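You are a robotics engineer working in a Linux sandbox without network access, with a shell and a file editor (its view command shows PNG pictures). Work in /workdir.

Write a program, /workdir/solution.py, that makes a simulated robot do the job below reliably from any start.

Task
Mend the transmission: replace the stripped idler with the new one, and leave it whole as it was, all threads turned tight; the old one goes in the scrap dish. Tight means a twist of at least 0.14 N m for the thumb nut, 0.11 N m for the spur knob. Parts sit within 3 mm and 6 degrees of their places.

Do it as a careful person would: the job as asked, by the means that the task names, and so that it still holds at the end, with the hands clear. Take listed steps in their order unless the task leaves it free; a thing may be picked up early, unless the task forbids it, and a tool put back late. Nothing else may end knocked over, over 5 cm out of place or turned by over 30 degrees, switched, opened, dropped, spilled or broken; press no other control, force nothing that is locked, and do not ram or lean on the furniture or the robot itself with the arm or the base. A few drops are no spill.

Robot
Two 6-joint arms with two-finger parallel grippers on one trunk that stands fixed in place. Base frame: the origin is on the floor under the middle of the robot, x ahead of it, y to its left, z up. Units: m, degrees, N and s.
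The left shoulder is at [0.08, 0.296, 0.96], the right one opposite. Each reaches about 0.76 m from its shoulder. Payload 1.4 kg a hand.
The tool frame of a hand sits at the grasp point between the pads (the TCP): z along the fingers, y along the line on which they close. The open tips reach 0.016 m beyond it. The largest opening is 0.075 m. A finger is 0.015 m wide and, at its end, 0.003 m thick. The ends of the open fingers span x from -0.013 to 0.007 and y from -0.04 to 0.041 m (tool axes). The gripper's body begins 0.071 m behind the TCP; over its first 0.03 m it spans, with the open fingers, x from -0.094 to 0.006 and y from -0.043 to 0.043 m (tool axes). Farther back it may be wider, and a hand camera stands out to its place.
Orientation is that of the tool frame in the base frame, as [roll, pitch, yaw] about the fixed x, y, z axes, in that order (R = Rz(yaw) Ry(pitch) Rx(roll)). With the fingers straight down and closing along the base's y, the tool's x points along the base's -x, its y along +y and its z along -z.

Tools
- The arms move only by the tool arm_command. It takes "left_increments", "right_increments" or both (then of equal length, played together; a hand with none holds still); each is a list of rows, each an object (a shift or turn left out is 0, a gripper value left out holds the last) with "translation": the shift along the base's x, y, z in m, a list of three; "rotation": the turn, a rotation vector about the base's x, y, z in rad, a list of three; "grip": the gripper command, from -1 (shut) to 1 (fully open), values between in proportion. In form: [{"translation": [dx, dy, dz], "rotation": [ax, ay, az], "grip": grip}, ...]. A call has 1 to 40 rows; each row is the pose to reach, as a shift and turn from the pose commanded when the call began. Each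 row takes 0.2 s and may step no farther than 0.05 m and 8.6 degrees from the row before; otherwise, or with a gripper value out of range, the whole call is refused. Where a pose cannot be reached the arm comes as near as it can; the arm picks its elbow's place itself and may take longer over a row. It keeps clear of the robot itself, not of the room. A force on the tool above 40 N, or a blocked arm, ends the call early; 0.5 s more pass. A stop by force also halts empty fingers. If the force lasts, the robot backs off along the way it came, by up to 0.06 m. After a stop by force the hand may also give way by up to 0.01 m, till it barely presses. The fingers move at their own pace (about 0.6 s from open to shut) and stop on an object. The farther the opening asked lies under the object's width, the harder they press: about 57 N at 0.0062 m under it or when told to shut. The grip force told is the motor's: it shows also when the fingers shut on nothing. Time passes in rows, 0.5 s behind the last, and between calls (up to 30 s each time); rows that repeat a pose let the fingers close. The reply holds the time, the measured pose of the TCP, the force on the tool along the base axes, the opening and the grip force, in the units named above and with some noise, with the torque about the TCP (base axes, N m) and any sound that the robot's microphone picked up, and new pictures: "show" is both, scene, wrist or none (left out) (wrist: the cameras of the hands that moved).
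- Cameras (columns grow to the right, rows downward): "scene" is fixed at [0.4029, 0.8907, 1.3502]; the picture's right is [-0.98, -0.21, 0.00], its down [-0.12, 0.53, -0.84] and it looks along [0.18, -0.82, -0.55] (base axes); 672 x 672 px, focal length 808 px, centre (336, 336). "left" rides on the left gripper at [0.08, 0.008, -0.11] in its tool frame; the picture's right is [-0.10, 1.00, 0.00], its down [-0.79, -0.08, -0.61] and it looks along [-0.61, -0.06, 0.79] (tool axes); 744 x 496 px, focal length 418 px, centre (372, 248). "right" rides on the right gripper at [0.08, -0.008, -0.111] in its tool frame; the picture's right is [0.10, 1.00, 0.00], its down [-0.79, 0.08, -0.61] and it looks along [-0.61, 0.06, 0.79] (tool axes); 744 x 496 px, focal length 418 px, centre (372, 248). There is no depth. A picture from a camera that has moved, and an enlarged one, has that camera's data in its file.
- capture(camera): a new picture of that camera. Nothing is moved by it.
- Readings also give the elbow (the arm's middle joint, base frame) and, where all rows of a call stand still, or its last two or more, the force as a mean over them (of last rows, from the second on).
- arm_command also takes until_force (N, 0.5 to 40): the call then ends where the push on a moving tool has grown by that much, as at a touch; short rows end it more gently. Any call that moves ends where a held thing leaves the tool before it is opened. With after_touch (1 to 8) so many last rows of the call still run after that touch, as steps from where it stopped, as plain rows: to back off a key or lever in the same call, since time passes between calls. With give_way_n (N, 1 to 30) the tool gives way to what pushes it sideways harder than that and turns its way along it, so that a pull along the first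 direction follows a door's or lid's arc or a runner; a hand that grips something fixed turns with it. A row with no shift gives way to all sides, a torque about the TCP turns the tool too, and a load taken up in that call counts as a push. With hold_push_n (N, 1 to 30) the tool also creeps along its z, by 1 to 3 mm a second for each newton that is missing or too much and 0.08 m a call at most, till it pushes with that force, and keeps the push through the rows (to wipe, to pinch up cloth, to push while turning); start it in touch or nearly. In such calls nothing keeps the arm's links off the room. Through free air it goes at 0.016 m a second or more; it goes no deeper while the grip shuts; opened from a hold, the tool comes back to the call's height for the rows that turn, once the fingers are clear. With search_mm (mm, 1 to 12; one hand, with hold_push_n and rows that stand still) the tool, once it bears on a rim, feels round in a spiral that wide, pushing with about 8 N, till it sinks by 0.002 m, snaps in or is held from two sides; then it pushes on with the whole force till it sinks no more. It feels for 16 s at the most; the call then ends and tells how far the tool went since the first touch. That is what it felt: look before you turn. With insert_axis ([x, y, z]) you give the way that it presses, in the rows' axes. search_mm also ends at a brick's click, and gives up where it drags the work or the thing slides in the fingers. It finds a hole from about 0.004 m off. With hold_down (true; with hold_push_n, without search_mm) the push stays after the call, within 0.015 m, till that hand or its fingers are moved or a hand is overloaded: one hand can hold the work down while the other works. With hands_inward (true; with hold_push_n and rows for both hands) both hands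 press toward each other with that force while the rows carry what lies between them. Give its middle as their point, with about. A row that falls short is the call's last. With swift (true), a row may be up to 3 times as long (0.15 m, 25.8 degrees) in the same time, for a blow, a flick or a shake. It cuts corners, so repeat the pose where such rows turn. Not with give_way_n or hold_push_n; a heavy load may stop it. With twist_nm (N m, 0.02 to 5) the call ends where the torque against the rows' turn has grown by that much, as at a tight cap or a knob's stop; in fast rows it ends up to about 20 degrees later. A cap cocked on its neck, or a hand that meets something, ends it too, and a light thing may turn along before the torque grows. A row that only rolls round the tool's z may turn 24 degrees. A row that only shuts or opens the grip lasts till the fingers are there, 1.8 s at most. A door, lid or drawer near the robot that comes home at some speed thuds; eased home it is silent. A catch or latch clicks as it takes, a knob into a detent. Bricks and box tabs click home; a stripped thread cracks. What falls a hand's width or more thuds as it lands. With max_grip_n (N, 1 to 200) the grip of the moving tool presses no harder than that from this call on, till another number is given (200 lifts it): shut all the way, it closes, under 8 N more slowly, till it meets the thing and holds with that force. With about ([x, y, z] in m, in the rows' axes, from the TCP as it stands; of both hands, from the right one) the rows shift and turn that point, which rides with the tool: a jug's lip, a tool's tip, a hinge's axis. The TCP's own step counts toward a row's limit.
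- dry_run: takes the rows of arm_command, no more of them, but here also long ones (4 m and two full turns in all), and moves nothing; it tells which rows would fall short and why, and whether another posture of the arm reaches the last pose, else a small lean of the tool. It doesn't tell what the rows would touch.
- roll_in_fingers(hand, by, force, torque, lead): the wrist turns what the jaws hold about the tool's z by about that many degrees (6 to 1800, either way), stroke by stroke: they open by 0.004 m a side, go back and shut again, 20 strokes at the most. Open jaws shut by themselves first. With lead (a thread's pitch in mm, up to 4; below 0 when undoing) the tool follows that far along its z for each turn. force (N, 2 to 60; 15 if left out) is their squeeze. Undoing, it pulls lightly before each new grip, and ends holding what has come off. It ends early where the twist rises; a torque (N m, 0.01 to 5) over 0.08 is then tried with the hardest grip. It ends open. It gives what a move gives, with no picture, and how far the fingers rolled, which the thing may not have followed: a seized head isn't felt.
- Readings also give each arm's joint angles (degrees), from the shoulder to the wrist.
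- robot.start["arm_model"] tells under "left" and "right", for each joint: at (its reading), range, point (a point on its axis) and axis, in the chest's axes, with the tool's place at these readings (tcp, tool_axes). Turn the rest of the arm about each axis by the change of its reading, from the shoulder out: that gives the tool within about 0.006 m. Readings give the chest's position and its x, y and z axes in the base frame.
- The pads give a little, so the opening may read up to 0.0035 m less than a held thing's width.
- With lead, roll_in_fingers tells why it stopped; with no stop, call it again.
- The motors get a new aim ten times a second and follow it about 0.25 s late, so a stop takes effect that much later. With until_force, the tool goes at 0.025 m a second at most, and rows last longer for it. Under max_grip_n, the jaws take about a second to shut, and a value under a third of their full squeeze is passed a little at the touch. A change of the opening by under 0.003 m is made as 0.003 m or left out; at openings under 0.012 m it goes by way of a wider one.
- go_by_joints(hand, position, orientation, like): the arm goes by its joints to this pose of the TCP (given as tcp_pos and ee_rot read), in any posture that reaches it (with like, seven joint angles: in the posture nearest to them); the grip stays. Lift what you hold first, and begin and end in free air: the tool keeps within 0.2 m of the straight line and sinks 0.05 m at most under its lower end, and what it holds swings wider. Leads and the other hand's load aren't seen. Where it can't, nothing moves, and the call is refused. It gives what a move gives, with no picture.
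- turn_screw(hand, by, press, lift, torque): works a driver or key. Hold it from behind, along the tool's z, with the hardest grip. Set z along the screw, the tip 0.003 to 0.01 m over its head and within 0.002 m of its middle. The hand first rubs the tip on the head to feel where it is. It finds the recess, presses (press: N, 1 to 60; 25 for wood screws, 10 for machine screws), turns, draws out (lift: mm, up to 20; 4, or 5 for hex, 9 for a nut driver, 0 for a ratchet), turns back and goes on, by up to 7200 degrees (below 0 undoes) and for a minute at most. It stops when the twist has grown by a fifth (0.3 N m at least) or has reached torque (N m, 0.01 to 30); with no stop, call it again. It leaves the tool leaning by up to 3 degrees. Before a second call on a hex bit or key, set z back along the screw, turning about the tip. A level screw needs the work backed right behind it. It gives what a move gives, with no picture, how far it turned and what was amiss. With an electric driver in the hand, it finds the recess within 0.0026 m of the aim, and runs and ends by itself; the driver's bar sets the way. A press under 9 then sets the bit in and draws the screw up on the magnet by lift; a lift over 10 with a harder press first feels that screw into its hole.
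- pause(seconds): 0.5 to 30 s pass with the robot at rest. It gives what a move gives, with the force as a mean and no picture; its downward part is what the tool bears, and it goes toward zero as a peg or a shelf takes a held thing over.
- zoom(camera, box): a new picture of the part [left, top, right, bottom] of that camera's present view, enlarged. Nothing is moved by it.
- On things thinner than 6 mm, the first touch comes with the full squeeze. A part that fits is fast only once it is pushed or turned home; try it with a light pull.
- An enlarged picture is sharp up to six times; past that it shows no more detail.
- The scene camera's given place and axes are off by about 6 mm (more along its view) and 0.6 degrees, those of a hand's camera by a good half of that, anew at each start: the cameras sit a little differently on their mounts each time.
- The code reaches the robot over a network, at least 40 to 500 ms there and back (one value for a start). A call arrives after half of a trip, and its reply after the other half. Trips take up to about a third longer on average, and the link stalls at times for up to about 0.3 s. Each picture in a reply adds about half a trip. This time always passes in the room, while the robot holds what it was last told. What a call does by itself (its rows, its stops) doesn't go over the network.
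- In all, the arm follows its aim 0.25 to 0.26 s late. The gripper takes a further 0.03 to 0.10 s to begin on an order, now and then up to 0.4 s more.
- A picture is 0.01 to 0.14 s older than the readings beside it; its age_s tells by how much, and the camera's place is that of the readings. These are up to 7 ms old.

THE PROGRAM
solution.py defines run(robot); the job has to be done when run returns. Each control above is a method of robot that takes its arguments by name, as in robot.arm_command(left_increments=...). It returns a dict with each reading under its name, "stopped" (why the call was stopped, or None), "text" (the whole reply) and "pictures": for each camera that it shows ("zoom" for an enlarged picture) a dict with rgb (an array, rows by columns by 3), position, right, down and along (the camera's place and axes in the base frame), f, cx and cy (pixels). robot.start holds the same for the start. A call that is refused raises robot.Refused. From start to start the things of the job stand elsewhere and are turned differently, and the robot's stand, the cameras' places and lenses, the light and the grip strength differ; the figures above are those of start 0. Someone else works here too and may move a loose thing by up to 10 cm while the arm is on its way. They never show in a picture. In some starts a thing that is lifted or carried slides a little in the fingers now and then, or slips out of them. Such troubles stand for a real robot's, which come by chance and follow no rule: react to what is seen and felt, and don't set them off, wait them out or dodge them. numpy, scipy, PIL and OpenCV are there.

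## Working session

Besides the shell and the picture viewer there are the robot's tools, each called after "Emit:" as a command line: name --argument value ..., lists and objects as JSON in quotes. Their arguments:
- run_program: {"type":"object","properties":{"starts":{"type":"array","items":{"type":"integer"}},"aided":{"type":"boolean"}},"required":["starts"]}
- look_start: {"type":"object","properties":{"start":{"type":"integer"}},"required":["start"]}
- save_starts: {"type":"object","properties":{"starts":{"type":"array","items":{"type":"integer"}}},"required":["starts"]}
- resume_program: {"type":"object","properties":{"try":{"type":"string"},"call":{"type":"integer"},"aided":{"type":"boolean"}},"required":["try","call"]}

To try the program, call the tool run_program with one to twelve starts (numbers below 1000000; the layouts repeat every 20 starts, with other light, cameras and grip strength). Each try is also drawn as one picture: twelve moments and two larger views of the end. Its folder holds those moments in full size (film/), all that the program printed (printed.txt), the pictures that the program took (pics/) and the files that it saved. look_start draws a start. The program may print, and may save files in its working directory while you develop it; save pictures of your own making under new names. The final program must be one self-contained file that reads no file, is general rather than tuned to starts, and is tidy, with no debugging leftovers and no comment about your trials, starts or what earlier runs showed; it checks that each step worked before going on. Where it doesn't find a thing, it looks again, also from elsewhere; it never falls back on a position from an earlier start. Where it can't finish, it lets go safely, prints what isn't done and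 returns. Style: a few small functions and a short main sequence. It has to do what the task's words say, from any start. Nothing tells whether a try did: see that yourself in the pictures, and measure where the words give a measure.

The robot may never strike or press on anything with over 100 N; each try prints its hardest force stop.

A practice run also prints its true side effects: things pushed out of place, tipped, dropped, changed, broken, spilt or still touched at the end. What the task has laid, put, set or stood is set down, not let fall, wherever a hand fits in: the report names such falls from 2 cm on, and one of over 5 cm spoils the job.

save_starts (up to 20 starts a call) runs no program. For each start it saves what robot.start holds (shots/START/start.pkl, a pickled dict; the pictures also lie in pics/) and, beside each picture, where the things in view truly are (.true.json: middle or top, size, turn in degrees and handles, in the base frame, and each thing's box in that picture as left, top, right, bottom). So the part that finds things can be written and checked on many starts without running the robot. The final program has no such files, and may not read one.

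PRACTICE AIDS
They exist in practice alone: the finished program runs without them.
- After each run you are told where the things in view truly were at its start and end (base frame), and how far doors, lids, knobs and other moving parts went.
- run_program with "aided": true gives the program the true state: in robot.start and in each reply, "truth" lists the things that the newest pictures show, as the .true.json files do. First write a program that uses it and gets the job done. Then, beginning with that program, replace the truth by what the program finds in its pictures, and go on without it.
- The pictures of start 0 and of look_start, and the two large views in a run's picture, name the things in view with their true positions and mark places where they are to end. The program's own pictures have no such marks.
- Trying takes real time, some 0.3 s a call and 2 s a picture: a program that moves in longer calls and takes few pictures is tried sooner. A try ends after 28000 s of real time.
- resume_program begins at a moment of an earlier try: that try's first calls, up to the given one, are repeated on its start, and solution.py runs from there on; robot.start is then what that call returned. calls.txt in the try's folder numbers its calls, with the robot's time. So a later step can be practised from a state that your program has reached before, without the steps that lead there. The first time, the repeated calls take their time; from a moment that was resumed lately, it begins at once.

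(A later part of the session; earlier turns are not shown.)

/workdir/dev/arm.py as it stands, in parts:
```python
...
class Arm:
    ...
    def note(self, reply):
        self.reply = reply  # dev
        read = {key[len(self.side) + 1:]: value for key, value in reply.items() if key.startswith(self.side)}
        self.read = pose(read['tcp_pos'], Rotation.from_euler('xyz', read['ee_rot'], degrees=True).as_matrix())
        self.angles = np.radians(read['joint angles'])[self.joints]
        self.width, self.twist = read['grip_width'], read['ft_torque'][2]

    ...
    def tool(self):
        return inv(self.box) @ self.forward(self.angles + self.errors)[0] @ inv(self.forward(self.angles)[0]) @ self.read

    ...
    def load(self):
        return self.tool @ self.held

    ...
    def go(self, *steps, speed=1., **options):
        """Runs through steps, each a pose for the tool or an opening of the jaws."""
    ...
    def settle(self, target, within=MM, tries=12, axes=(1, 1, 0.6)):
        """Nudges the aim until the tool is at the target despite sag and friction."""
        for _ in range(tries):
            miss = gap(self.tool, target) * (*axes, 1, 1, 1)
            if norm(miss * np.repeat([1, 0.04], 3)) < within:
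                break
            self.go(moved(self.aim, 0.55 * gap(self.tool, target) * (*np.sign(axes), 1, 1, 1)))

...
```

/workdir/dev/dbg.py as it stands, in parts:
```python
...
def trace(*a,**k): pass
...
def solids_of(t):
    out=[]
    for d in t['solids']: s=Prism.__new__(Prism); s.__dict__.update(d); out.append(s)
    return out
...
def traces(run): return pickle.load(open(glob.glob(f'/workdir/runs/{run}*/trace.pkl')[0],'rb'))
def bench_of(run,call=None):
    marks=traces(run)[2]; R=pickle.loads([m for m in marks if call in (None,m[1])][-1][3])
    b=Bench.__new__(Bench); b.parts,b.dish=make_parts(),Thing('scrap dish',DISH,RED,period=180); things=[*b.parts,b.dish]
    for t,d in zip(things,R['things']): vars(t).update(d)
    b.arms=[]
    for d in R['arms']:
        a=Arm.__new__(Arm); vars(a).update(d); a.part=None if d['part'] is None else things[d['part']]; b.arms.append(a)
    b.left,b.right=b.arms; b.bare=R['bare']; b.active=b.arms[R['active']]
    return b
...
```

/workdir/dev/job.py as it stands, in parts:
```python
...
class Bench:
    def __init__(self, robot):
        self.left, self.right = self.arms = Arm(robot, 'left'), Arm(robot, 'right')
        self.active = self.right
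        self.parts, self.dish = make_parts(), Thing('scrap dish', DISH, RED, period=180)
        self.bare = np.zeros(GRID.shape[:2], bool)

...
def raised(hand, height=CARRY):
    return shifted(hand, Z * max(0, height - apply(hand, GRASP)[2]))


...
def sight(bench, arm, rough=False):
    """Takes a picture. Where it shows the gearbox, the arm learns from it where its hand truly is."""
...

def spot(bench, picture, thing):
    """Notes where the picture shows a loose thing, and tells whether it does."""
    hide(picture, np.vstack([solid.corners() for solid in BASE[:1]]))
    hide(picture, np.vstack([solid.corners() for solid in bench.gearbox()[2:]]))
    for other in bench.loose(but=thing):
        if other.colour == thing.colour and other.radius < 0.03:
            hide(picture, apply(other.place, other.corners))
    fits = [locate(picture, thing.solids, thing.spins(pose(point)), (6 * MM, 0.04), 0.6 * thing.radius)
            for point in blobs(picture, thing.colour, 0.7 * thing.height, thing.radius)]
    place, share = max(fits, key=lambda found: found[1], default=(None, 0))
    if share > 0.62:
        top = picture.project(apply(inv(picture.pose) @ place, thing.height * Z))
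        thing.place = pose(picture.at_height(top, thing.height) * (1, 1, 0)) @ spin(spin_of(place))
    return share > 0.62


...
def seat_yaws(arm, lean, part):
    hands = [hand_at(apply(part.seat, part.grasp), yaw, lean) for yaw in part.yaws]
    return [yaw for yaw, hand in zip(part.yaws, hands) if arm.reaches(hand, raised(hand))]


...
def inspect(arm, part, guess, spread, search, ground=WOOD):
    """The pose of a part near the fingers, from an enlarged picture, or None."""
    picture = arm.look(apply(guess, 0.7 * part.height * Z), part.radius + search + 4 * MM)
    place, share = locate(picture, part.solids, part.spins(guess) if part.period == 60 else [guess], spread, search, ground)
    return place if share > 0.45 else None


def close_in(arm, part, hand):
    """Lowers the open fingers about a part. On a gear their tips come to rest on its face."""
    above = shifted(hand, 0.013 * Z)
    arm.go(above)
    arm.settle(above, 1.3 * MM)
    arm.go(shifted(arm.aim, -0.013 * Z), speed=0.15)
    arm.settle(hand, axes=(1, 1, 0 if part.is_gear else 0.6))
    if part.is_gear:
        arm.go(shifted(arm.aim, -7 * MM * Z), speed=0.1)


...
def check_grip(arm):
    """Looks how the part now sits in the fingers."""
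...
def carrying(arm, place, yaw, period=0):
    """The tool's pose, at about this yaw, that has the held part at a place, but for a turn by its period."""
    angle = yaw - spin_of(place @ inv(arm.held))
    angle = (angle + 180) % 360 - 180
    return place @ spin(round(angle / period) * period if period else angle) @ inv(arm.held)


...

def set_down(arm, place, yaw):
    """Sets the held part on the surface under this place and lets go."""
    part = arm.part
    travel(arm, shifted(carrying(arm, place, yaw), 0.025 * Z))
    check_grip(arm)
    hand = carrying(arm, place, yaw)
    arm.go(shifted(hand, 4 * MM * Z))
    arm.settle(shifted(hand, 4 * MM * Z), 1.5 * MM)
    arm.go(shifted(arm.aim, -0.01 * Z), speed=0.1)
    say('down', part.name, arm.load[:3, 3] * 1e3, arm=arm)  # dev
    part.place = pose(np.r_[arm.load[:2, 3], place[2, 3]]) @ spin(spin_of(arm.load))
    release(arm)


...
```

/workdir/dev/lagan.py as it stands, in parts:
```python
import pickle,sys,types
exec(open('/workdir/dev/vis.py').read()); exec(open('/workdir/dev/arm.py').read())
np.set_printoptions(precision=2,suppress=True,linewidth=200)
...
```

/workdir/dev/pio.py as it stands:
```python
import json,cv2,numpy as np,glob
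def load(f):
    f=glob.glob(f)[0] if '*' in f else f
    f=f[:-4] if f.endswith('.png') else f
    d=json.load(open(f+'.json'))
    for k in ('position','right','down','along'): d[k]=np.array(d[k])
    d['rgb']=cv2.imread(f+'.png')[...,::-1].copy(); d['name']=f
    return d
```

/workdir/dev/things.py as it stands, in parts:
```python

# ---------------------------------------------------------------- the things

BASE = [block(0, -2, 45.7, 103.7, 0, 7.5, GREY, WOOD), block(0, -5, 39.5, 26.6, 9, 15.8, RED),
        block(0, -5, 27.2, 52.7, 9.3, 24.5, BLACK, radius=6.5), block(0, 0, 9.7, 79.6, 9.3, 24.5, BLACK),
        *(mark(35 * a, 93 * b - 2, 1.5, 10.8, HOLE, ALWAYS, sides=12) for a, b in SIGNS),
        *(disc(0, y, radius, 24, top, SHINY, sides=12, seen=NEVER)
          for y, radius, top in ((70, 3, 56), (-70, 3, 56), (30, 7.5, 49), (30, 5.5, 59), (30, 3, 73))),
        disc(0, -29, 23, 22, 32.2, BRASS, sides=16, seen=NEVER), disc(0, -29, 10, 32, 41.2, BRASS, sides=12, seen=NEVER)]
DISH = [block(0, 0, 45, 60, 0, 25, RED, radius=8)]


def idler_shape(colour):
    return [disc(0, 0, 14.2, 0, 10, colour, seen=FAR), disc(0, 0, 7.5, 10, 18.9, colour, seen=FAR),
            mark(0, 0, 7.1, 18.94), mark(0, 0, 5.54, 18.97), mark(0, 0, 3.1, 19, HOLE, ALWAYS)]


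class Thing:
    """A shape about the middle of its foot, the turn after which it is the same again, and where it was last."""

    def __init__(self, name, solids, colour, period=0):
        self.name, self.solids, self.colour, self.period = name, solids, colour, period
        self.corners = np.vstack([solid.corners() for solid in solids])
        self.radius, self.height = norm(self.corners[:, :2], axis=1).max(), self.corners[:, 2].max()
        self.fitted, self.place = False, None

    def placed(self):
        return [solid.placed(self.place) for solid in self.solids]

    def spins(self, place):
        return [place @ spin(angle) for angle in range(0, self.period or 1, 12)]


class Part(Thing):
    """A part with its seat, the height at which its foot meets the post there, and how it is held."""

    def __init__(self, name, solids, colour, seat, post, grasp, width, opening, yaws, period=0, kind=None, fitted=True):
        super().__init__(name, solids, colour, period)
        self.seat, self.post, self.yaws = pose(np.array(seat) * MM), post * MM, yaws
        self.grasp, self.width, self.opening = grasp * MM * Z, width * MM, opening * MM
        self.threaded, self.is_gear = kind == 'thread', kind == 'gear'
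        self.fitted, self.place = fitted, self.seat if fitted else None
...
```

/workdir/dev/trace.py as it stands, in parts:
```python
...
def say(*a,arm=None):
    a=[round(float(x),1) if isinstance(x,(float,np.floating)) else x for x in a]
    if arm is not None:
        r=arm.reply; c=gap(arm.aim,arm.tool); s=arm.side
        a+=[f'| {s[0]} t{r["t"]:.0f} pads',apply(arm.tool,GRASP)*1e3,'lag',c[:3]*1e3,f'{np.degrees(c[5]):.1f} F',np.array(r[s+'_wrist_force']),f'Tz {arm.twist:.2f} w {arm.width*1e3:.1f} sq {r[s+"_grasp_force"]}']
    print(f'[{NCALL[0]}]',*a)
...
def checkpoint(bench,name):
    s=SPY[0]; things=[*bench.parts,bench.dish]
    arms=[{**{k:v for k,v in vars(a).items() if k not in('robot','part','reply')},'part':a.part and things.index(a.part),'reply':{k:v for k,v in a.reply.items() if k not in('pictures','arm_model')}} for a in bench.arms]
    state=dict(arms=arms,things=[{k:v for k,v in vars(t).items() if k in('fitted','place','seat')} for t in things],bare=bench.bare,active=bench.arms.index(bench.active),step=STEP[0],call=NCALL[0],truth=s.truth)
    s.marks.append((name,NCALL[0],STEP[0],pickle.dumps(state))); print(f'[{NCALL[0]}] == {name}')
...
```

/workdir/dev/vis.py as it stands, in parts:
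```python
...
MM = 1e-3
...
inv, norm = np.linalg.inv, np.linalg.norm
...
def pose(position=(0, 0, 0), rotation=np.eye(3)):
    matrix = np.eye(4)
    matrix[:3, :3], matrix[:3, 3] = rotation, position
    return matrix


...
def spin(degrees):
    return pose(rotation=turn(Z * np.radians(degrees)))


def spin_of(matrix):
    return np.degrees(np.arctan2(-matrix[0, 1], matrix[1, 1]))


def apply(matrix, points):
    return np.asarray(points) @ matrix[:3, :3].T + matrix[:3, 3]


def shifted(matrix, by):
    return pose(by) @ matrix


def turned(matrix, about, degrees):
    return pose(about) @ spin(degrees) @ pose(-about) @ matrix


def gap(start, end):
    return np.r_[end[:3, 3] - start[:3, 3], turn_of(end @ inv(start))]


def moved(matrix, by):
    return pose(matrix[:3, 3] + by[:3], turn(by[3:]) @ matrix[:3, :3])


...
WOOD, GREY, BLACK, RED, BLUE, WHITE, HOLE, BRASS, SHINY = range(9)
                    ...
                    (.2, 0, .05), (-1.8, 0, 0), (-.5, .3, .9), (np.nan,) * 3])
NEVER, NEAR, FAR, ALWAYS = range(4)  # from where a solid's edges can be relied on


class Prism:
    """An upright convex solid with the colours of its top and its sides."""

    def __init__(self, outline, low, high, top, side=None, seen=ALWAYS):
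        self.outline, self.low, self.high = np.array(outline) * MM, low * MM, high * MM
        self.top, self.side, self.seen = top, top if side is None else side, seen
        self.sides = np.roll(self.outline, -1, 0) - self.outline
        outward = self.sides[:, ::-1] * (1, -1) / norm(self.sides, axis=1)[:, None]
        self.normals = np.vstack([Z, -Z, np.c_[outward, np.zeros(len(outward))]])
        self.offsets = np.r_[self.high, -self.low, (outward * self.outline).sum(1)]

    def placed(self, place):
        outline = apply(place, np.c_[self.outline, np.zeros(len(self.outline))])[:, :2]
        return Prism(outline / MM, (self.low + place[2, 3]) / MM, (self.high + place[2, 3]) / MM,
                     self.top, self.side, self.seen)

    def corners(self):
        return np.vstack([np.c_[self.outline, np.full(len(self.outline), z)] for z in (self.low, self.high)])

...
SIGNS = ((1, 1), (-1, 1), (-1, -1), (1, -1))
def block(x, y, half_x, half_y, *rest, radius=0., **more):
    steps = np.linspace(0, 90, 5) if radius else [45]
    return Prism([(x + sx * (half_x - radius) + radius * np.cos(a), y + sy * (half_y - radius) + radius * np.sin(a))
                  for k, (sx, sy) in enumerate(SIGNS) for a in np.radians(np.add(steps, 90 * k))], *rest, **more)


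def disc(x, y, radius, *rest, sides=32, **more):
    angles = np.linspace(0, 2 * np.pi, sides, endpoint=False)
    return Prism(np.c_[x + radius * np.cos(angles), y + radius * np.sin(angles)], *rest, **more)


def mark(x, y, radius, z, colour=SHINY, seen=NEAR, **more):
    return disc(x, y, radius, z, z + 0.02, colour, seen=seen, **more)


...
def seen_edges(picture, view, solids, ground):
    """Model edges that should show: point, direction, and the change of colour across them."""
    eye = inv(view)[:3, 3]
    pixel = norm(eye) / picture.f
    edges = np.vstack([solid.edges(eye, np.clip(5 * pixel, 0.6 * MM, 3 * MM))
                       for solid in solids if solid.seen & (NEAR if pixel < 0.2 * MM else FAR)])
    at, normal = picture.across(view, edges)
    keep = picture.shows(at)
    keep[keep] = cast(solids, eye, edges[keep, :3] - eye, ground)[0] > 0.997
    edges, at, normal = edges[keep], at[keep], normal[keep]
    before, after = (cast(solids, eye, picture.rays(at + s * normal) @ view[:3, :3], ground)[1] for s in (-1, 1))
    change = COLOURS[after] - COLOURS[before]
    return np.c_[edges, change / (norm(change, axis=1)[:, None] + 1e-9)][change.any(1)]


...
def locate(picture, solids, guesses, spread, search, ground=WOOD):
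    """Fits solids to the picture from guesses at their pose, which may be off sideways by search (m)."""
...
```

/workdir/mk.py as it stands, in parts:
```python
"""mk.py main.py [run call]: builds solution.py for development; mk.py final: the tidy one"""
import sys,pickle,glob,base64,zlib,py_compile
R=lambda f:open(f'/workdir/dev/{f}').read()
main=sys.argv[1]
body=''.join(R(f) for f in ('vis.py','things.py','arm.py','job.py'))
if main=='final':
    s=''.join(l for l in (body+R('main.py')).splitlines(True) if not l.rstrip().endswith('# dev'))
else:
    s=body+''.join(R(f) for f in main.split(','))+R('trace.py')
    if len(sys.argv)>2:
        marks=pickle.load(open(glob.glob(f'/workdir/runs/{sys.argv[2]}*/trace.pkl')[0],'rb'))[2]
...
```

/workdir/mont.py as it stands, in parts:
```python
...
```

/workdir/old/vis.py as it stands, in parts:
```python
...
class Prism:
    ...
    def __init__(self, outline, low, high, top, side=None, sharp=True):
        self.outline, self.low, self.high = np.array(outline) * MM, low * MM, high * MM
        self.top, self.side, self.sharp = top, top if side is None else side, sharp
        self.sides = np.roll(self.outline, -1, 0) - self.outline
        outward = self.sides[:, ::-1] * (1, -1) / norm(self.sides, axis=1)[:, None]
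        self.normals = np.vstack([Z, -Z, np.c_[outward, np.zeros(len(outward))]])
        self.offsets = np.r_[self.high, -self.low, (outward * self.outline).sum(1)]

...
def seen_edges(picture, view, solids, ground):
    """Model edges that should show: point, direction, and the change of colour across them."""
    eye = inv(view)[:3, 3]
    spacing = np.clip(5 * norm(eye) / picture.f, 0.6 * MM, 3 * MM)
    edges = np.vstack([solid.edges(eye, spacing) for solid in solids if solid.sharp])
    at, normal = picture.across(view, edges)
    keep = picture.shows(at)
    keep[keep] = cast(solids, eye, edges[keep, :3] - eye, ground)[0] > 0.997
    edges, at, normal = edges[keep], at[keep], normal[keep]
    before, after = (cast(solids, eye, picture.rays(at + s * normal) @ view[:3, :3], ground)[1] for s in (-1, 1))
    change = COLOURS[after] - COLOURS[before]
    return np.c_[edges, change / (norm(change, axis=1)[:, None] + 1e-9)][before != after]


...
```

```bash
cd /workdir && python3 - <<'E'
p='dev/vis.py'; s=open(p).read()
s=s.replace("NEVER, NEAR, FAR, ALWAYS = range(4)  # from where a solid's edges can be relied on\n","")
s=s.replace('''    """An upright convex solid with the colours of its top and its sides."""

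    def __init__(self, outline, low, high, top, side=None, seen=ALWAYS):''','''    """An upright convex solid with the colours of its top and its sides. If not sharp, it only hides others."""

    def __init__(self, outline, low, high, top, side=None, sharp=True):''')
s=s.replace("self.top, self.side, self.seen = top, top if side is None else side, seen","self.top, self.side, self.sharp = top, top if side is None else side, sharp")
s=s.replace("self.top, self.side, self.seen)","self.top, self.side, self.sharp)")
s=s.replace('''def mark(x, y, radius, z, colour=SHINY, seen=NEAR, **more):
    return disc(x, y, radius, z, z + 0.02, colour, seen=seen, **more)
''','''def mark(x, y, radius, z, colour=SHINY, sides=40):
    return disc(x, y, radius, z, z + 0.02, colour, sides=sides)


def gear(teeth, height, colour):
    flank = np.array([(-1.3, 1.03, 0), (0, 0.76, 0), (1, 0.36, 0)]) + X * teeth / 2
    tooth = np.vstack([flank * (1, -1, 1), flank[::-1]])
    return [disc(0, 0, teeth / 2 - 1.2, 0, height, colour, SHINY, sharp=False),
            *(Prism(apply(spin(360 * k / teeth), tooth)[:, :2], 0, height, colour, SHINY) for k in range(teeth))]
''')
s=s.replace('''    pixel = norm(eye) / picture.f
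    edges = np.vstack([solid.edges(eye, np.clip(5 * pixel, 0.6 * MM, 3 * MM))
                       for solid in solids if solid.seen & (NEAR if pixel < 0.2 * MM else FAR)])
''','''    spacing = np.clip(5 * norm(eye) / picture.f, 0.6 * MM, 3 * MM)
    edges = np.vstack([solid.edges(eye, spacing) for solid in solids if solid.sharp])
''')
open(p,'w').write(s)
open('dev/things.py','w').write('''

# ---------------------------------------------------------------- the things

BASE = [block(0, -2, 45.7, 103.7, 0, 7.5, GREY, WOOD), block(0, -5, 39.5, 26.6, 9, 15.8, RED),
        block(0, -5, 27.2, 52.7, 9.3, 24.5, BLACK, radius=6.5), block(0, 0, 9.7, 79.6, 9.3, 24.5, BLACK),
        *(mark(35 * a, 93 * b - 2, 1.5, 10.8, HOLE, sides=12) for a, b in SIGNS),
        *(disc(0, y, radius, 24, top, SHINY, sides=12, sharp=False)
          for y, radius, top in ((70, 3, 56), (-70, 3, 56), (30, 7.5, 49), (30, 5.5, 59), (30, 3, 73))),
        disc(0, -29, 23, 22, 32.2, BRASS, sides=16, sharp=False), disc(0, -29, 10, 32, 41.2, BRASS, sides=12, sharp=False)]
HEXAGON = [mark(0, 0, 9.4, 13.97), mark(0, 0, 6.08, 14, sides=6)]


class Thing:
    """A shape about the middle of its foot, the turn after which it is the same again, and where it was last."""
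    period, fitted, place = 0, False, None

    def __init__(self, name):
        self.name, self.corners = name, np.vstack([solid.corners() for solid in self.solids])
        self.radius, self.height = norm(self.corners[:, :2], axis=1).max(), self.corners[:, 2].max()

    def placed(self):
        return [solid.placed(self.place) for solid in self.solids]


class Dish(Thing):
    colour, period, solids = RED, 180, [block(0, 0, 45, 60, 0, 25, RED, radius=8)]


class Part(Thing):
    """A part of the transmission.

    detail is its shape from close by, post the height at which its foot meets what it slides onto, grasp the height
    of the pads above its foot, and yaws are the hand's yaws that have room at its seat.
    """
    teeth, threaded, yaws = 0, False, range(-90, 46, 15)

    def __init__(self, name, y, z, fitted=True):
        super().__init__(name)
        self.seat = pose(np.array([0, y, z]) * MM)
        self.fitted, self.place = fitted, self.seat if fitted else None


class Knob(Part):
    colour, threaded, post, grasp, width, opening = RED, True, 73 * MM, 8 * MM * Z, 22.6 * MM, 37 * MM
    solids = [disc(0, 0, 11.6, 0, 12.3, RED), disc(0, 0, 8.4, 12.3, 14, RED)]
    detail = [mark(0, 0, 11.3, 12.5), mark(0, 0, 8.4, 14)]


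class Spur(Part):
    colour, teeth, post, grasp, width, opening = BLUE, 45, 59 * MM, 13 * MM * Z, 18 * MM, 32 * MM
    period, yaws = 60, (-60, -45, -30, -15, 0)
    solids = [disc(0, 0, 22.5, 0, 6, BLUE), disc(0, 0, 10, 6, 14, BLUE)]
    detail = [*gear(45, 6, BLUE), disc(0, 0, 10, 6, 13.5, BLUE, sharp=False), HEXAGON[0]]


class Nut(Part):
    colour, threaded, post, grasp, width, opening = WHITE, True, 56 * MM, 10.5 * MM * Z, 18.7 * MM, 33 * MM
    solids = [disc(0, 0, 9.5, 4.3, 14.9, WHITE, WOOD), mark(0, 0, 3.25, 15, HOLE)]
    detail = [mark(0, 0, 9.25, 14.97), mark(0, 0, 3.25, 15)]


class Cover(Part):
    colour, post, grasp, width, opening = BLACK, 56 * MM, 13 * MM * Z, 54.6 * MM, 69 * MM
    period, yaws = 360, (-90, 90)
    solids = detail = [block(0, -5, 27.2, 52.7, 0.5, 20.1, BLACK, radius=6.5), block(0, 0, 9.7, 79.6, 0.5, 21, BLACK)]


class Idler(Part):
    teeth, post, grasp, width, opening, yaws = 28, 39 * MM, 17.5 * MM * Z, 14 * MM, 22 * MM, (-90, -80, 90)

    def __init__(self, name, colour, fitted):
        self.colour = colour
        self.solids = [disc(0, 0, 14.2, 0, 10, colour), disc(0, 0, 7.5, 10, 18.9, colour), mark(0, 0, 3.1, 19, HOLE)]
        self.detail = [*gear(28, 10, colour), disc(0, 0, 7.5, 10, 18.4, colour, sharp=False),
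                       mark(0, 0, 5.54, 18.97), mark(0, 0, 3.1, 19)]
        super().__init__(name, 7, 22.2, fitted)


def make_parts():
    return [Knob('spur knob', 30, 63), Spur('spur gear', 30, 49), Nut('left thumb nut', 70, 46),
            Nut('right thumb nut', -70, 46), Cover('cover', 0, 25),
            Idler('stripped idler', BRASS, True), Idler('new idler', WHITE, False)]
''')
p='dev/job.py'; s=open(p).read()
s=s.replace("Thing('scrap dish', DISH, RED, period=180)","Dish('scrap dish')")
s=s.replace("thing.spins(pose(point))","spins(pose(point), thing.period, 12)")
s=s.replace("part.is_gear","part.teeth")
s=s.replace('''    place, share = locate(picture, part.solids, part.spins(guess) if part.period == 60 else [guess], spread, search, ground)
    return place if share > 0.45 else None
''','''    pitch = part.teeth and 360 / part.teeth
    place, share = locate(picture, part.detail, spins(guess, pitch, pitch / 6), spread, search, ground)
    if isinstance(part, Spur):
        bore = locate(picture, HEXAGON, spins(place, 60, 10), (0.2 * MM, 0.03), 0.3 * MM)[0]
        place = place @ spin(spin_of(inv(place) @ bore))
    return place if share > 0.5 else None
''')
s=s.replace('''def spot(bench, picture, thing):''','''def spins(place, period, step):
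    return [place @ spin(angle) for angle in np.arange(0, period - 0.1, step)] if period else [place]


def spot(bench, picture, thing):''')
s=s.replace('''def set_down(arm, place, yaw):''','''def lower(arm):
    """Lowers the hand until something bears it with a few newtons."""
    heights = [arm.tool[2, 3]]
    while len(heights) < 4 or heights[-4] - heights[-1] > 2.5 * MM:
        arm.go(shifted(arm.aim, -4 * MM * Z))
        heights.append(arm.tool[2, 3])


def set_down(arm, place, yaw):''')
s=s.replace('''    arm.go(shifted(arm.aim, -0.01 * Z), speed=0.1)
    say('down\'''','''    lower(arm)
    arm.go(shifted(arm.aim, 7 * MM * Z))
    say('down\'''')
open(p,'w').write(s)
for p in ('dev/trace.py','dev/dbg.py'):
    s=open(p).read(); s=s.replace("Thing('scrap dish',DISH,RED,period=180)","Dish('scrap dish')"); open(p,'w').write(s)
p='dev/dbg.py'; s=open(p).read(); s=s.replace("s.__dict__.update(d);","s.__dict__.update(d); s.sharp=d.get('sharp',d.get('seen',0)>0);"); open(p,'w').write(s)
E
cat > dev/x3.py <<'E'


def raw(arm, rows, **options):
    reply = arm.robot.arm_command(**{arm.side + '_increments': rows}, **options)
    arm.note(reply)
    arm.command, arm.aim = arm.read, arm.tool
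    return reply


def run(robot):
    bench = Bench(robot)
    knob, spur, near, far, cover, old, new = bench.parts
    arm, part = bench.left, new
    yaw = seat_yaws(arm, arm.lean, part)[0]
    at = lambda z, y=0, x=0: carrying(arm, shifted(part.seat, np.array([x, y, z - part.seat[2, 3]])), yaw, part.period)
    arm.go(raised(arm.aim, 0.12), at(0.1), at(0.08))
    sight(bench, arm)
    check_grip(arm)
    arm.go(at(0.062, -0.003))
    arm.settle(at(0.062, -0.003), 1.5 * MM)
    arm.go(shifted(arm.aim, -0.018 * Z), speed=0.1)
    sight(bench, arm)
    for x, y in ((0, 0), (0, 0), (1, 0), (0, -1), (-1.5, 0), (2, -1), (0, -3), (3, 0), (-2, -2)):
        arm.settle(at(0.043, y * MM, x * MM), 0.7 * MM)
        say('hover', x, y, arm.load[:3, 3] * 1e3, arm=arm)
        lower(arm)
        say('  lowered', arm.load[:3, 3] * 1e3, arm=arm)
        if arm.load[2, 3] > 0.036:
            raw(arm, [{}, {}, {}], hold_push_n=8, search_mm=4, insert_axis=[0, 0, -1])
            say('  searched', arm.load[:3, 3] * 1e3, arm=arm)
        arm.go(at(0.046), speed=0.1)
    check_grip(arm)
    arm.settle(at(0.043), 0.7 * MM)
    lower(arm)
    say('  lowered', arm.load[:3, 3] * 1e3, arm=arm)
    checkpoint(bench, 'end')
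E
python3 mk.py x3.py 013_start2 488
```

```text
('holding new idler', 488, 0)
```

Emit:
resume_program --try "013_start2" --call 488 --aided true

```text
start 2: the program ran to its end; ended at 1066 s after 187 calls; force stops 0; side effects: idler gear is still touched; picture: runs/015_start2/film.png
truly, at the start (base frame, m): idler middle [0.333, -0.038, 0.749], turned -23.0 degrees; transmission cover middle [0.51, 0.102, 0.775], turned -90.0 degrees; spur gear middle [0.51, 0.132, 0.796], turned -90.0 degrees; thumb nut middle [0.51, 0.172, 0.793], turned -90.0 degrees; thumb nut middle [0.51, 0.032, 0.793], turned -90.0 degrees; spur knob middle [0.51, 0.132, 0.81], turned -90.0 degrees; gear scrap top [0.525, -0.21, 0.744], turned -91.0 degrees; scrap dish middle [0.525, -0.21, 0.752], turned -91.0 degrees
truly, at the end (base frame, m): top gear middle [0.51, 0.132, 0.78], turned -90.0 degrees; output gear middle [0.51, 0.073, 0.771], turned -90.0 degrees; idler middle [0.51, 0.109, 0.772], turned -80.0 degrees; transmission cover middle [0.483, 0.314, 0.75], turned 0.0 degrees; spur gear middle [0.412, 0.095, 0.747], turned -45.0 degrees; thumb nut middle [0.393, 0.197, 0.747], turned -150.0 degrees; thumb nut middle [0.361, 0.135, 0.747], turned -120.0 degrees; spur knob middle [0.404, 0.152, 0.747], turned -146.0 degrees; stripped idler middle [0.534, -0.208, 0.753], turned -60.0 degrees; gear scrap top [0.525, -0.21, 0.744], turned -91.0 degrees; leaflet middle [0.761, 0.156, 0.873], turned -94.0 degrees; scrap dish middle [0.525, -0.21, 0.752], turned -91.0 degrees
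.7   8.6 -20.6] -0.1 F [ 1.3 -0.4  4.8] Tz -0.01 w 13.6 sq 51.4
[582] text: the left tool went since the first touch: [0.0003, 0.0, 0.0001]
[582]   searched [-0.4  6.2 22. ] | l t925 pads [-0.1  2.7 40.2] lag [0. 0. 0.] 0.0 F [ 1.2  1.  10.6] Tz -0.13 w 13.6 sq 50.6
[595] hover 2 -1 [ 2.1  6.2 44.5] | l t936 pads [ 2.1  2.6 62.7] lag [  2.9  -1.4 -27.7] -1.0 F [-0.7  0.3  0.4] Tz -0.06 w 13.6 sq 50.5
[600]   lowered [ 3.7  6.1 39. ] | l t940 pads [ 3.7  2.5 57.2] lag [  4.4  -1.5 -13.2] -0.9 F [-2.3  0.8  6.3] Tz -0.05 w 13.6 sq 51.2
[601] text: the left tool went since the first touch: [0.0005, -0.0002, 0.0004]
[601]   searched [ 5.3  4.8 39.1] | l t957 pads [ 4.2  2.1 57.4] lag [0. 0. 0.] -0.0 F [-1.2  0.7 10.9] Tz 0.00 w 13.6 sq 50.9
[614] hover 0 -3 [-5.9  7.3 40.4] | l t968 pads [-5.4  3.6 58.6] lag [-13.6  11.7 -32.4] 0.7 F [ 9.3 -2.6  0.5] Tz 0.04 w 13.6 sq 50.3
[617]   lowered [-6.2  6.8 39.1] | l t970 pads [-5.7  3.1 57.3] lag [-13.9  11.3 -21.7] 0.6 F [-1.6  0.7  6.6] Tz -0.03 w 13.6 sq 50.6
[618] text: the left tool went since the first touch: [0.0005, -0.0001, -0.0003]
[618]   searched [-4.8  4.6 38.7] | l t987 pads [-5.7  1.9 57. ] lag [0. 0. 0.] 0.0 F [ 1.5 -0.1 11.2] Tz -0.02 w 13.6 sq 50.9
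[631] hover 3 0 [ 1.5  8.3 43. ] | l t998 pads [ 1.7  4.7 61.2] lag [-25.4   4.5 -38.6] 0.0 F [ 3.5 -1.7  0.3] Tz -0.03 w 13.6 sq 51.1
[636]   lowered [ 2.9  9.9 39.2] | l t1002 pads [ 3.   6.3 57.4] lag [-24.1   6.1 -22.4] 0.1 F [ 2.3 -0.6  4.9] Tz -0.08 w 13.6 sq 51.3
[637] text: the left tool went since the first touch: [0.0004, -0.0002, 0.0004]
[637]   searched [ 4.3  7.5 38.9] | l t1018 pads [ 2.8  4.5 57.2] lag [0. 0. 0.] -0.0 F [-3.4  1.4  9.9] Tz 0.06 w 13.6 sq 50.9
[650] hover -2 -2 [-14.4   5.7  40.4] | l t1030 pads [-13.7   2.   58.5] lag [-17.6   9.5 -32.7] 0.7 F [ 2.3 -0.9  0.6] Tz 0.03 w 13.6 sq 51.0
[653]   lowered [-13.6   6.   39.8] | l t1032 pads [-12.8   2.3  58. ] lag [-16.7   9.8 -21.2] 0.9 F [-1.   0.1  4.7] Tz 0.00 w 13.6 sq 51.0
[654] text: the left tool went since the first touch: [0.0004, 0.0, -0.001]
[654]   searched [-11.6   5.2  38.2] | l t1049 pads [-12.7   2.4  56.6] lag [0. 0. 0.] 0.0 F [ 0.9  0.1 11.4] Tz 0.00 w 13.6 sq 50.7
[656] #3 n32 f1769 share 0.68 d [0.  0.2 0.2] [1.  0.1 1. ]
[656] in hand new idler [-0.   0.4  0.2  1.1  0.1  3.1] err [ 0.1  2.7 -0.6] yaw -80.0 tilt 1
[675]   lowered [-0.3  7.7 22.3] | l t1066 pads [-0.2  4.  40.3] lag [-26.6   9.2 -22.1] 0.7 F [-1.7  1.1  4.7] Tz -0.05 w 13.6 sq 51.1
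[675] == end
```

```bash
cd /workdir && cut -c1-170 runs/015_start2/printed.txt | head -50; python3 - <<'E'
import sys; sys.path.insert(0,'/workdir/dev')
from dbg import *
TR,log,marks=traces('015_start2')
print([o['text'] for n,name,k,o in log if 'search_mm' in k][1])
E
```

```text
[490] #0 n15 f418 share 0.99 d [ 0.8  0.2 -0. ] [ 0.  -0.1  0. ]
[491] #1 n32 f1790 share 0.86 d [-0.1  1.   2.6] [-0.   0.   0.5]
[491] in hand new idler [-0.1  1.   2.6 -0.1 -0.   9.1] err [-0.2  0.1 -0.2] yaw -83.0 tilt 0
[496] #2 n15 f418 share 0.99 d [-1.   0.1 -0.1] [ 0.1 -0.  -0.1]
[503] hover 0 0 [-0.2  6.5 43.7] | l t806 pads [-0.1  3.1 61.9] lag [ 1.1 -0.2 -2.7] 0.2 F [-0.8  0.1  0.1] Tz 0.01 w 13.7 sq 51.4
[508]   lowered [ 2.7  5.6 39.5] | l t810 pads [ 2.5  2.2 57.8] lag [ 3.7 -1.1 13.2] 0.1 F [ 3.2 -1.4  5.4] Tz -0.05 w 13.7 sq 51.4
[509] text: the left tool went since the first touch: [0.0002, -0.0006, 0.0004]
[509]   searched [ 4.1  3.9 39.8] | l t827 pads [ 2.8  1.1 58.1] lag [0. 0. 0.] -0.0 F [ 4.5 -2.2 10.6] Tz -0.09 w 13.7 sq 51.0
[522] hover 0 0 [-5.3  9.7 42.4] | l t838 pads [-4.9  6.  60.6] lag [-19.5   5.  -37.1] -0.0 F [ 3.4 -1.5  0.1] Tz -0.02 w 13.7 sq 51.0
[527]   lowered [-2.5  9.4 39.1] | l t842 pads [-2.2  5.7 57.2] lag [-16.8   4.7 -20.5] 0.1 F [-5.1  0.9  7.1] Tz 0.03 w 13.7 sq 50.7
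[528] STOPPED stopped in row 3 (left hand): it sank and bears again, or is held from two sides; the commanded pose is now the measured one
[528] text: the left tool went since the first touch: [0.0023, -0.0009, -0.0163]
[528] text: stopped in row 3 (left hand): it sank and bears again, or is held from two sides; the commanded pose is now the measured one
[528]   searched [-0.3  7.9 23.8] | l t846 pads [-0.1  4.3 42. ] lag [0. 0. 0.] -0.0 F [ 1.5 -0.1 -0.1] Tz -0.01 w 13.7 sq 51.1
[537] hover 1 0 [ 1.2  7.5 43.5] | l t854 pads [ 1.3  3.9 61.7] lag [-0.5  0.9 -2.4] 0.3 F [-9.3  2.8  0.9] Tz 0.00 w 13.7 sq 50.5
[542]   lowered [ 3.   7.  39.3] | l t858 pads [ 2.8  3.5 57.6] lag [ 0.9  0.5 13.4] 0.2 F [-1.   0.2  5.2] Tz -0.03 w 13.7 sq 50.9
[543] text: the left tool went since the first touch: [0.0006, -0.0001, 0.0003]
[543]   searched [ 3.7  5.3 39.2] | l t875 pads [ 2.6  2.5 57.5] lag [0. 0. 0.] -0.0 F [-2.8  1.2  9.8] Tz -0.03 w 13.7 sq 50.9
[556] hover 0 -1 [-2.1  6.2 43. ] | l t886 pads [-1.9  2.5 61.2] lag [-16.2   7.5 -34.6] -0.4 F [ 8.1 -1.5 -0.5] Tz -0.03 w 13.7 sq 50.8
[565]   lowered [-1.2  6.2 22.4] | l t893 pads [-1.2  2.7 40.6] lag [-15.5   7.7 -19.2] -0.3 F [0.2 0.3 5. ] Tz -0.06 w 13.7 sq 51.0
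[576] hover -1.5 0 [-1.8  6.7 43.5] | l t903 pads [-1.7  3.1 61.7] lag [-16.3   8.8 -34.7] -0.2 F [-1.9 -0.6 -0.8] Tz 0.00 w 13.6 sq 51.5
[581]   lowered [-0.1  6.4 37.6] | l t907 pads [-0.1  2.9 55.8] lag [-14.7   8.6 -20.6] -0.1 F [ 1.3 -0.4  4.8] Tz -0.01 w 13.6 sq 51.4
[582] text: the left tool went since the first touch: [0.0003, 0.0, 0.0001]
[582]   searched [-0.4  6.2 22. ] | l t925 pads [-0.1  2.7 40.2] lag [0. 0. 0.] 0.0 F [ 1.2  1.  10.6] Tz -0.13 w 13.6 sq 50.6
[595] hover 2 -1 [ 2.1  6.2 44.5] | l t936 pads [ 2.1  2.6 62.7] lag [  2.9  -1.4 -27.7] -1.0 F [-0.7  0.3  0.4] Tz -0.06 w 13.6 sq 50.5
[600]   lowered [ 3.7  6.1 39. ] | l t940 pads [ 3.7  2.5 57.2] lag [  4.4  -1.5 -13.2] -0.9 F [-2.3  0.8  6.3] Tz -0.05 w 13.6 sq 51.2
[601] text: the left tool went since the first touch: [0.0005, -0.0002, 0.0004]
[601]   searched [ 5.3  4.8 39.1] | l t957 pads [ 4.2  2.1 57.4] lag [0. 0. 0.] -0.0 F [-1.2  0.7 10.9] Tz 0.00 w 13.6 sq 50.9
[614] hover 0 -3 [-5.9  7.3 40.4] | l t968 pads [-5.4  3.6 58.6] lag [-13.6  11.7 -32.4] 0.7 F [ 9.3 -2.6  0.5] Tz 0.04 w 13.6 sq 50.3
[617]   lowered [-6.2  6.8 39.1] | l t970 pads [-5.7  3.1 57.3] lag [-13.9  11.3 -21.7] 0.6 F [-1.6  0.7  6.6] Tz -0.03 w 13.6 sq 50.6
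[618] text: the left tool went since the first touch: [0.0005, -0.0001, -0.0003]
[618]   searched [-4.8  4.6 38.7] | l t987 pads [-5.7  1.9 57. ] lag [0. 0. 0.] 0.0 F [ 1.5 -0.1 11.2] Tz -0.02 w 13.6 sq 50.9
[631] hover 3 0 [ 1.5  8.3 43. ] | l t998 pads [ 1.7  4.7 61.2] lag [-25.4   4.5 -38.6] 0.0 F [ 3.5 -1.7  0.3] Tz -0.03 w 13.6 sq 51.1
[636]   lowered [ 2.9  9.9 39.2] | l t1002 pads [ 3.   6.3 57.4] lag [-24.1   6.1 -22.4] 0.1 F [ 2.3 -0.6  4.9] Tz -0.08 w 13.6 sq 51.3
[637] text: the left tool went since the first touch: [0.0004, -0.0002, 0.0004]
[637]   searched [ 4.3  7.5 38.9] | l t1018 pads [ 2.8  4.5 57.2] lag [0. 0. 0.] -0.0 F [-3.4  1.4  9.9] Tz 0.06 w 13.6 sq 50.9
[650] hover -2 -2 [-14.4   5.7  40.4] | l t1030 pads [-13.7   2.   58.5] lag [-17.6   9.5 -32.7] 0.7 F [ 2.3 -0.9  0.6] Tz 0.03 w 13.6 sq 51.0
[653]   lowered [-13.6   6.   39.8] | l t1032 pads [-12.8   2.3  58. ] lag [-16.7   9.8 -21.2] 0.9 F [-1.   0.1  4.7] Tz 0.00 w 13.6 sq 51.0
[654] text: the left tool went since the first touch: [0.0004, 0.0, -0.001]
[654]   searched [-11.6   5.2  38.2] | l t1049 pads [-12.7   2.4  56.6] lag [0. 0. 0.] 0.0 F [ 0.9  0.1 11.4] Tz 0.00 w 13.6 sq 50.7
[656] #3 n32 f1769 share 0.68 d [0.  0.2 0.2] [1.  0.1 1. ]
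[656] in hand new idler [-0.   0.4  0.2  1.1  0.1  3.1] err [ 0.1  2.7 -0.6] yaw -80.0 tilt 1
[675]   lowered [-0.3  7.7 22.3] | l t1066 pads [-0.2  4.  40.3] lag [-26.6   9.2 -22.1] 0.7 F [-1.7  1.1  4.7] Tz -0.05 w 13.6 sq 51.1
[675] == end
t: 846.3
left_tcp_pos: [0.508, 0.115, 0.7886]
left_ee_rot: [-174.9, 20.0, 96.4]
left_wrist_force: [1.5, -0.1, -0.1]
left_mean force: [-0.76, 0.7, 7.47]
left_ft_torque: [0.05, 0.08, -0.01]
left_grip_width: 0.0137
left_grasp_force: 51.1
left_joint angles: [20.0, 57.4, 0.0, 62.3, 55.9, 69.8, -63.6]
left_elbow: [0.2879, 0.2171, 1.102]
right_tcp_pos: [0.2483, -0.4073, 0.957]
right_ee_rot: [-176.7, 12.3, -171.7]
right_wrist_force: [-0.5, -0.3, 0.1]
right_mean force: [0.33, 0.09, -0.21]
right_ft_torque: [-0.01, -0.01, 0.01]
right_grip_width: 0.0218
right_grasp_force: 0.0
right_joint angles: [-26.4, -15.3, 0.0, 122.2, 61.2, 85.8, -33.9]
right_elbow: [0.0151, -0.278, 1.2151]
left joints allow a turn about the tool's z of: [50.0, -190.0]
the left tool went since the first touch: [0.0023, -0.0009, -0.0163]
chest position: [-0.0, 0.0001, 0.9601]
chest axes: [[1.0, 0.0, 0.0], [0.0, 1.0, 0.0], [0.0, 0.0, 1.0]]
stopped in row 3 (left hand): it sank and bears again, or is held from two sides; the commanded pose is now the measured one
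```

```bash
cd /workdir && python3 - <<'E'
import sys,glob,pickle,numpy as np
np.set_printoptions(precision=1,suppress=True,linewidth=200)
for f in sorted(glob.glob('runs/009*/trace.pkl'))+glob.glob('runs/011*/trace.pkl')+glob.glob('runs/013*/trace.pkl'):
    log=pickle.load(open(f,'rb'))[1]
    for s in ('left','right'):
        F=np.array([o[s+'_wrist_force'] for n,name,k,o in log if s+'_increments' in k])
        if len(F)>2: print(f,s,len(F),'min',F.min(0),'max',F.max(0),'sd',F.std(0))
log=pickle.load(open(glob.glob('runs/015*/trace.pkl')[0],'rb'))[1]
for n,name,k,o in log:
    if 500<n<510 or 535<n<543 or 555<n<566 or n>664: print(n,np.array(k['left_increments'][-1].get('translation',[0]))*1e3,np.array(o['left_tcp_pos'])*1e3,o['left_wrist_force'],o['left_ft_torque'])
E
```

```text
runs/009_start0/trace.pkl left 3 min [-5.5 -0.1 -3.7] max [3.5 4.1 3.1] sd [3.9 1.7 2.9]
runs/009_start0/trace.pkl right 3 min [-5.  -1.7 -2.3] max [3.3 3.2 1.4] sd [3.6 2.1 1.6]
runs/009_start1/trace.pkl left 3 min [-4.6 -2.1 -2.1] max [3.5 1.7 2.1] sd [3.7 1.8 1.7]
runs/009_start1/trace.pkl right 3 min [-5.1 -2.4 -2.8] max [3.5 3.6 2.4] sd [3.5 2.5 2.2]
runs/009_start2/trace.pkl left 3 min [-6.8  0.4 -3. ] max [-0.2  4.7 -1.1] sd [2.8 1.8 0.8]
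runs/009_start2/trace.pkl right 3 min [-5.3 -2.1 -1.6] max [2.2 2.2 2. ] sd [3.5 1.8 1.5]
runs/009_start3/trace.pkl left 3 min [-5.9 -0.2 -2.3] max [3.5 4.6 1.4] sd [4.1 2.  1.7]
runs/009_start3/trace.pkl right 3 min [-6.7 -2.9 -2.7] max [5.1 3.  2.2] sd [5.3 2.4 2.3]
runs/009_start4/trace.pkl left 3 min [-6.3 -2.7 -2.9] max [3.4 0.7 1.6] sd [4.1 1.5 2.1]
runs/009_start4/trace.pkl right 3 min [-6.6 -2.4 -3.5] max [2.1 1.3 1.6] sd [3.7 1.7 2.1]
runs/009_start5/trace.pkl left 3 min [-6.4  0.1 -2.7] max [3.7 4.5 2.2] sd [4.2 1.8 2.3]
runs/009_start5/trace.pkl right 3 min [-7.5 -1.9 -2.7] max [3.6 2.3 0.9] sd [4.8 1.7 1.5]
runs/009_start6/trace.pkl left 3 min [-4.1 -1.1 -2.9] max [1.7 5.9 1.7] sd [2.7 2.9 2.1]
runs/009_start6/trace.pkl right 3 min [-6.3 -1.7 -2.6] max [3.9 2.  2.7] sd [4.2 1.6 2.2]
runs/009_start7/trace.pkl left 3 min [-6.5 -1.  -3.4] max [2.3 5.9 2.4] sd [3.9 2.9 2.5]
runs/009_start7/trace.pkl right 3 min [-5.5 -2.4 -2.7] max [3.7 2.1 2.7] sd [4.1 2.  2.5]
runs/009_start8/trace.pkl left 3 min [-5.7 -0.5 -2.3] max [3.8 3.8 1.1] sd [3.9 1.8 1.6]
runs/009_start8/trace.pkl right 3 min [-6.2 -2.3 -3.4] max [2.2 4.1 1.9] sd [3.4 2.6 2.5]
runs/009_start9/trace.pkl left 3 min [-5.8 -0.7 -2.4] max [4.3 1.3 2.4] sd [4.2 0.8 2.1]
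runs/009_start9/trace.pkl right 3 min [-3.2 -1.  -2.1] max [ 0.3  3.1 -0.1] sd [1.4 1.9 0.8]
runs/011_start2/trace.pkl left 144 min [-10.4  -4.8  -2.7] max [10.5  6.5  3.4] sd [4.3 1.8 1.1]
runs/013_start2/trace.pkl left 33 min [-10.4  -3.8  -2.9] max [ 9.9  3.8 12.1] sd [3.9 1.7 2.9]
runs/013_start2/trace.pkl right 26 min [-3.7 -5.3 -3.6] max [ 6.4 10.5  1.7] sd [2.6 4.1 1.2]
501 [0.2 0.2 0.9] [507.7 114.1 806.5] [-6.0, 1.2, -1.4] [-0.02, -0.03, 0.03]
502 [0.1 0.1 0.7] [507.5 114.2 807. ] [4.6, -1.7, -1.1] [0.07, 0.03, 0.01]
503 [0.3 0.1 0.4] [507.8 114.  808.4] [-0.8, 0.1, 0.1] [0.03, -0.02, 0.01]
504 [ 0. -0. -4.] [508.6 113.7 807.3] [-7.5, 2.3, -0.5] [-0.06, -0.04, 0.05]
505 [ 0. -0. -4.] [509.4 112.3 806.5] [-0.6, 0.8, 1.7] [0.0, 0.09, -0.04]
506 [ 0. -0. -4.] [510.2 111.8 804.8] [7.7, -1.8, -0.2] [0.02, 0.06, -0.03]
507 [ 0. -0. -4.] [510.4 112.9 804.1] [-1.2, -0.1, 3.9] [0.05, 0.0, 0.03]
508 [ 0. -0. -4.] [510.4 113.1 804.1] [3.2, -1.4, 5.4] [0.11, -0.05, -0.05]
509 [0.] [510.3 112.2 803. ] [4.5, -2.2, 10.6] [0.16, 0.04, -0.09]
536 [-0.2  0.5 -0.9] [507.7 114.4 807. ] [1.5, -1.0, -0.6] [0.01, 0.03, 0.0]
537 [ 0.7 -0.   0.4] [509.2 114.7 808.3] [-9.3, 2.8, 0.9] [-0.05, -0.08, 0.0]
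538 [ 0. -0. -4.] [511.1 113.7 808.3] [2.1, 0.1, 0.6] [0.05, 0.02, 0.03]
539 [ 0. -0. -4.] [510.6 114.1 805.1] [1.5, -0.2, -0.6] [0.01, -0.01, 0.02]
540 [ 0. -0. -4.] [510.7 114.2 804.4] [3.6, -0.8, 3.8] [0.04, 0.0, -0.05]
541 [ 0. -0. -4.] [510.7 114.3 804.4] [4.6, -1.8, 4.7] [0.06, -0.02, -0.02]
542 [ 0. -0. -4.] [510.7 114.4 803.9] [-1.0, 0.2, 5.2] [0.05, 0.0, -0.03]
556 [ 2.7 -1.2 -0.9] [506.  113.4 807.8] [8.1, -1.5, -0.5] [-0.04, 0.01, -0.03]
557 [ 0. -0. -4.] [505.9 114.2 805.3] [1.0, 0.2, 0.4] [-0.01, 0.08, -0.04]
558 [ 0. -0. -4.] [507.4 114.4 803.6] [0.7, 0.5, 2.1] [-0.01, 0.07, -0.01]
559 [ 0. -0. -4.] [507.7 113.5 799.8] [-1.2, -0.4, 0.5] [-0.03, 0.02, -0.07]
560 [ 0. -0. -4.] [507.2 113.7 795.7] [0.8, -0.7, 0.1] [-0.03, 0.07, -0.01]
561 [ 0. -0. -4.] [507.8 115.2 791.9] [-5.2, 2.0, 1.5] [-0.05, 0.1, 0.03]
562 [ 0. -0. -4.] [506.8 113.4 788.2] [0.2, 1.1, 0.3] [-0.04, 0.05, -0.01]
563 [ 0. -0. -4.] [507.2 114.1 787. ] [-1.0, 0.2, 2.8] [-0.02, 0.0, -0.04]
564 [ 0. -0. -4.] [506.9 113.3 787.1] [0.7, 0.1, 4.3] [-0.04, 0.0, -0.02]
565 [ 0. -0. -4.] [507.  113.5 787. ] [0.2, 0.3, 5.0] [-0.02, 0.03, -0.06]
665 [ 0.3 -0.9  1.7] [508.2 116.  802.3] [-9.2, 1.9, 2.1] [0.02, -0.09, -0.01]
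666 [-0.1 -0.9  2.8] [508.5 116.  801.9] [-5.9, 1.0, 0.6] [-0.01, 0.02, 0.02]
667 [-0.3 -0.9  3.1] [508.4 115.1 802.4] [5.7, -1.4, 0.4] [0.02, 0.07, 0.03]
668 [-0.2 -0.4  2.8] [508.2 115.3 801.5] [1.0, -0.7, 0.5] [-0.01, 0.02, 0.05]
669 [ 0. -0. -4.] [508.2 115.3 801.1] [-0.4, 0.0, 0.3] [-0.02, 0.02, 0.01]
670 [ 0. -0. -4.] [507.8 114.4 797.7] [4.3, -1.0, 1.4] [-0.02, 0.09, -0.01]
671 [ 0. -0. -4.] [508.5 115.6 793.5] [0.0, 0.4, 1.1] [0.0, 0.09, 0.02]
672 [ 0. -0. -4.] [507.8 114.7 789.2] [0.7, -1.1, 1.2] [-0.04, 0.02, 0.01]
673 [ 0. -0. -4.] [508.4 115.5 787. ] [-4.3, 0.8, 1.8] [-0.03, 0.0, -0.03]
674 [ 0. -0. -4.] [508.3 115.3 787. ] [1.5, 0.0, 3.4] [-0.03, -0.03, -0.04]
675 [ 0. -0. -4.] [508.  114.8 786.8] [-1.7, 1.1, 4.7] [-0.05, -0.06, -0.05]
```

```bash
cd /workdir && cat > dev/x3.py <<'E'


def pattern(k):
    return 0.55 * MM * np.sqrt(k) * np.array([np.cos(2.4 * k), np.sin(2.4 * k), 0])


def drag(arm, part, target, wiggle):
    for k in range(40):
        miss = gap(arm.tool, shifted(target, pattern(k // 3)))
        touching = arm.reply['left_wrist_force'][2] > 3
        step = miss * (1.0 if touching else 0.5) * (1, 1, 0, .5, .5, .5)
        step[2] = 0 if arm.reply['left_wrist_force'][2] > 4 else -3 * MM
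        aim = moved(arm.aim, step)
        c = apply(arm.load, np.zeros(3))
        arm.go(*([turned(aim, c, 7), turned(aim, c, -7)] if wiggle and touching else []), aim)
        if arm.load[2, 3] < part.post - 3 * MM: return k


def peck(arm, part, target):
    arm.go(shifted(arm.aim, -16 * MM * Z), speed=0.2)
    for k in range(40):
        if arm.load[2, 3] < part.post - 3 * MM: return k
        miss = gap(arm.tool, shifted(target, pattern(k // 2)))
        aim = moved(arm.aim, miss * 0.7 * (1, 1, 0, .5, .5, .5))
        up = shifted(aim, 16 * MM * Z)
        arm.go(shifted(arm.aim, 16 * MM * Z), up, shifted(aim, 8 * MM * Z), aim, aim)
        print('    ', arm.load[:3, 3] * 1e3, arm.reply['left_wrist_force'][2], end='')


def run(robot):
    bench = Bench(robot)
    knob, spur, near, far, cover, old, new = bench.parts
    arm, part = bench.left, new
    yaw = seat_yaws(arm, arm.lean, part)[0]
    at = lambda z, y=0, x=0: carrying(arm, shifted(part.seat, np.array([x, y, z - part.seat[2, 3]])), yaw, part.period)
    arm.go(raised(arm.aim, 0.12), at(0.1), at(0.08))
    sight(bench, arm)
    check_grip(arm)
    arm.go(at(0.062, -0.003))
    arm.settle(at(0.062, -0.003), 1.5 * MM)
    arm.go(shifted(arm.aim, -0.018 * Z), speed=0.1)
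    sight(bench, arm)
    for name, f in (('drag', lambda t: drag(arm, part, t, False)), ('wiggle', lambda t: drag(arm, part, t, True)), ('peck', lambda t: peck(arm, part, t))):
        for x, y in ((0, 0), (0, 0), (1, 0), (0, -1.5), (-1.5, 0), (1.5, -1), (0, 1.5), (-2, -1.5)):
            t = at(0.043, y * MM, x * MM)
            arm.settle(t, 1 * MM)
            t0 = arm.reply['t']
            k = f(t)
            print()
            say(name, x, y, 'k', k, 'dt', arm.reply['t'] - t0, arm.load[:3, 3] * 1e3)
            arm.go(at(0.05), speed=0.1)
    check_grip(arm)
    arm.settle(at(0.043), 0.7 * MM)
    drag(arm, part, at(0.043), True)
    lower(arm)
    say('  lowered', arm.load[:3, 3] * 1e3, arm=arm)
    checkpoint(bench, 'end')
E
python3 mk.py x3.py 013_start2 488
```

```text
('holding new idler', 488, 0)
```

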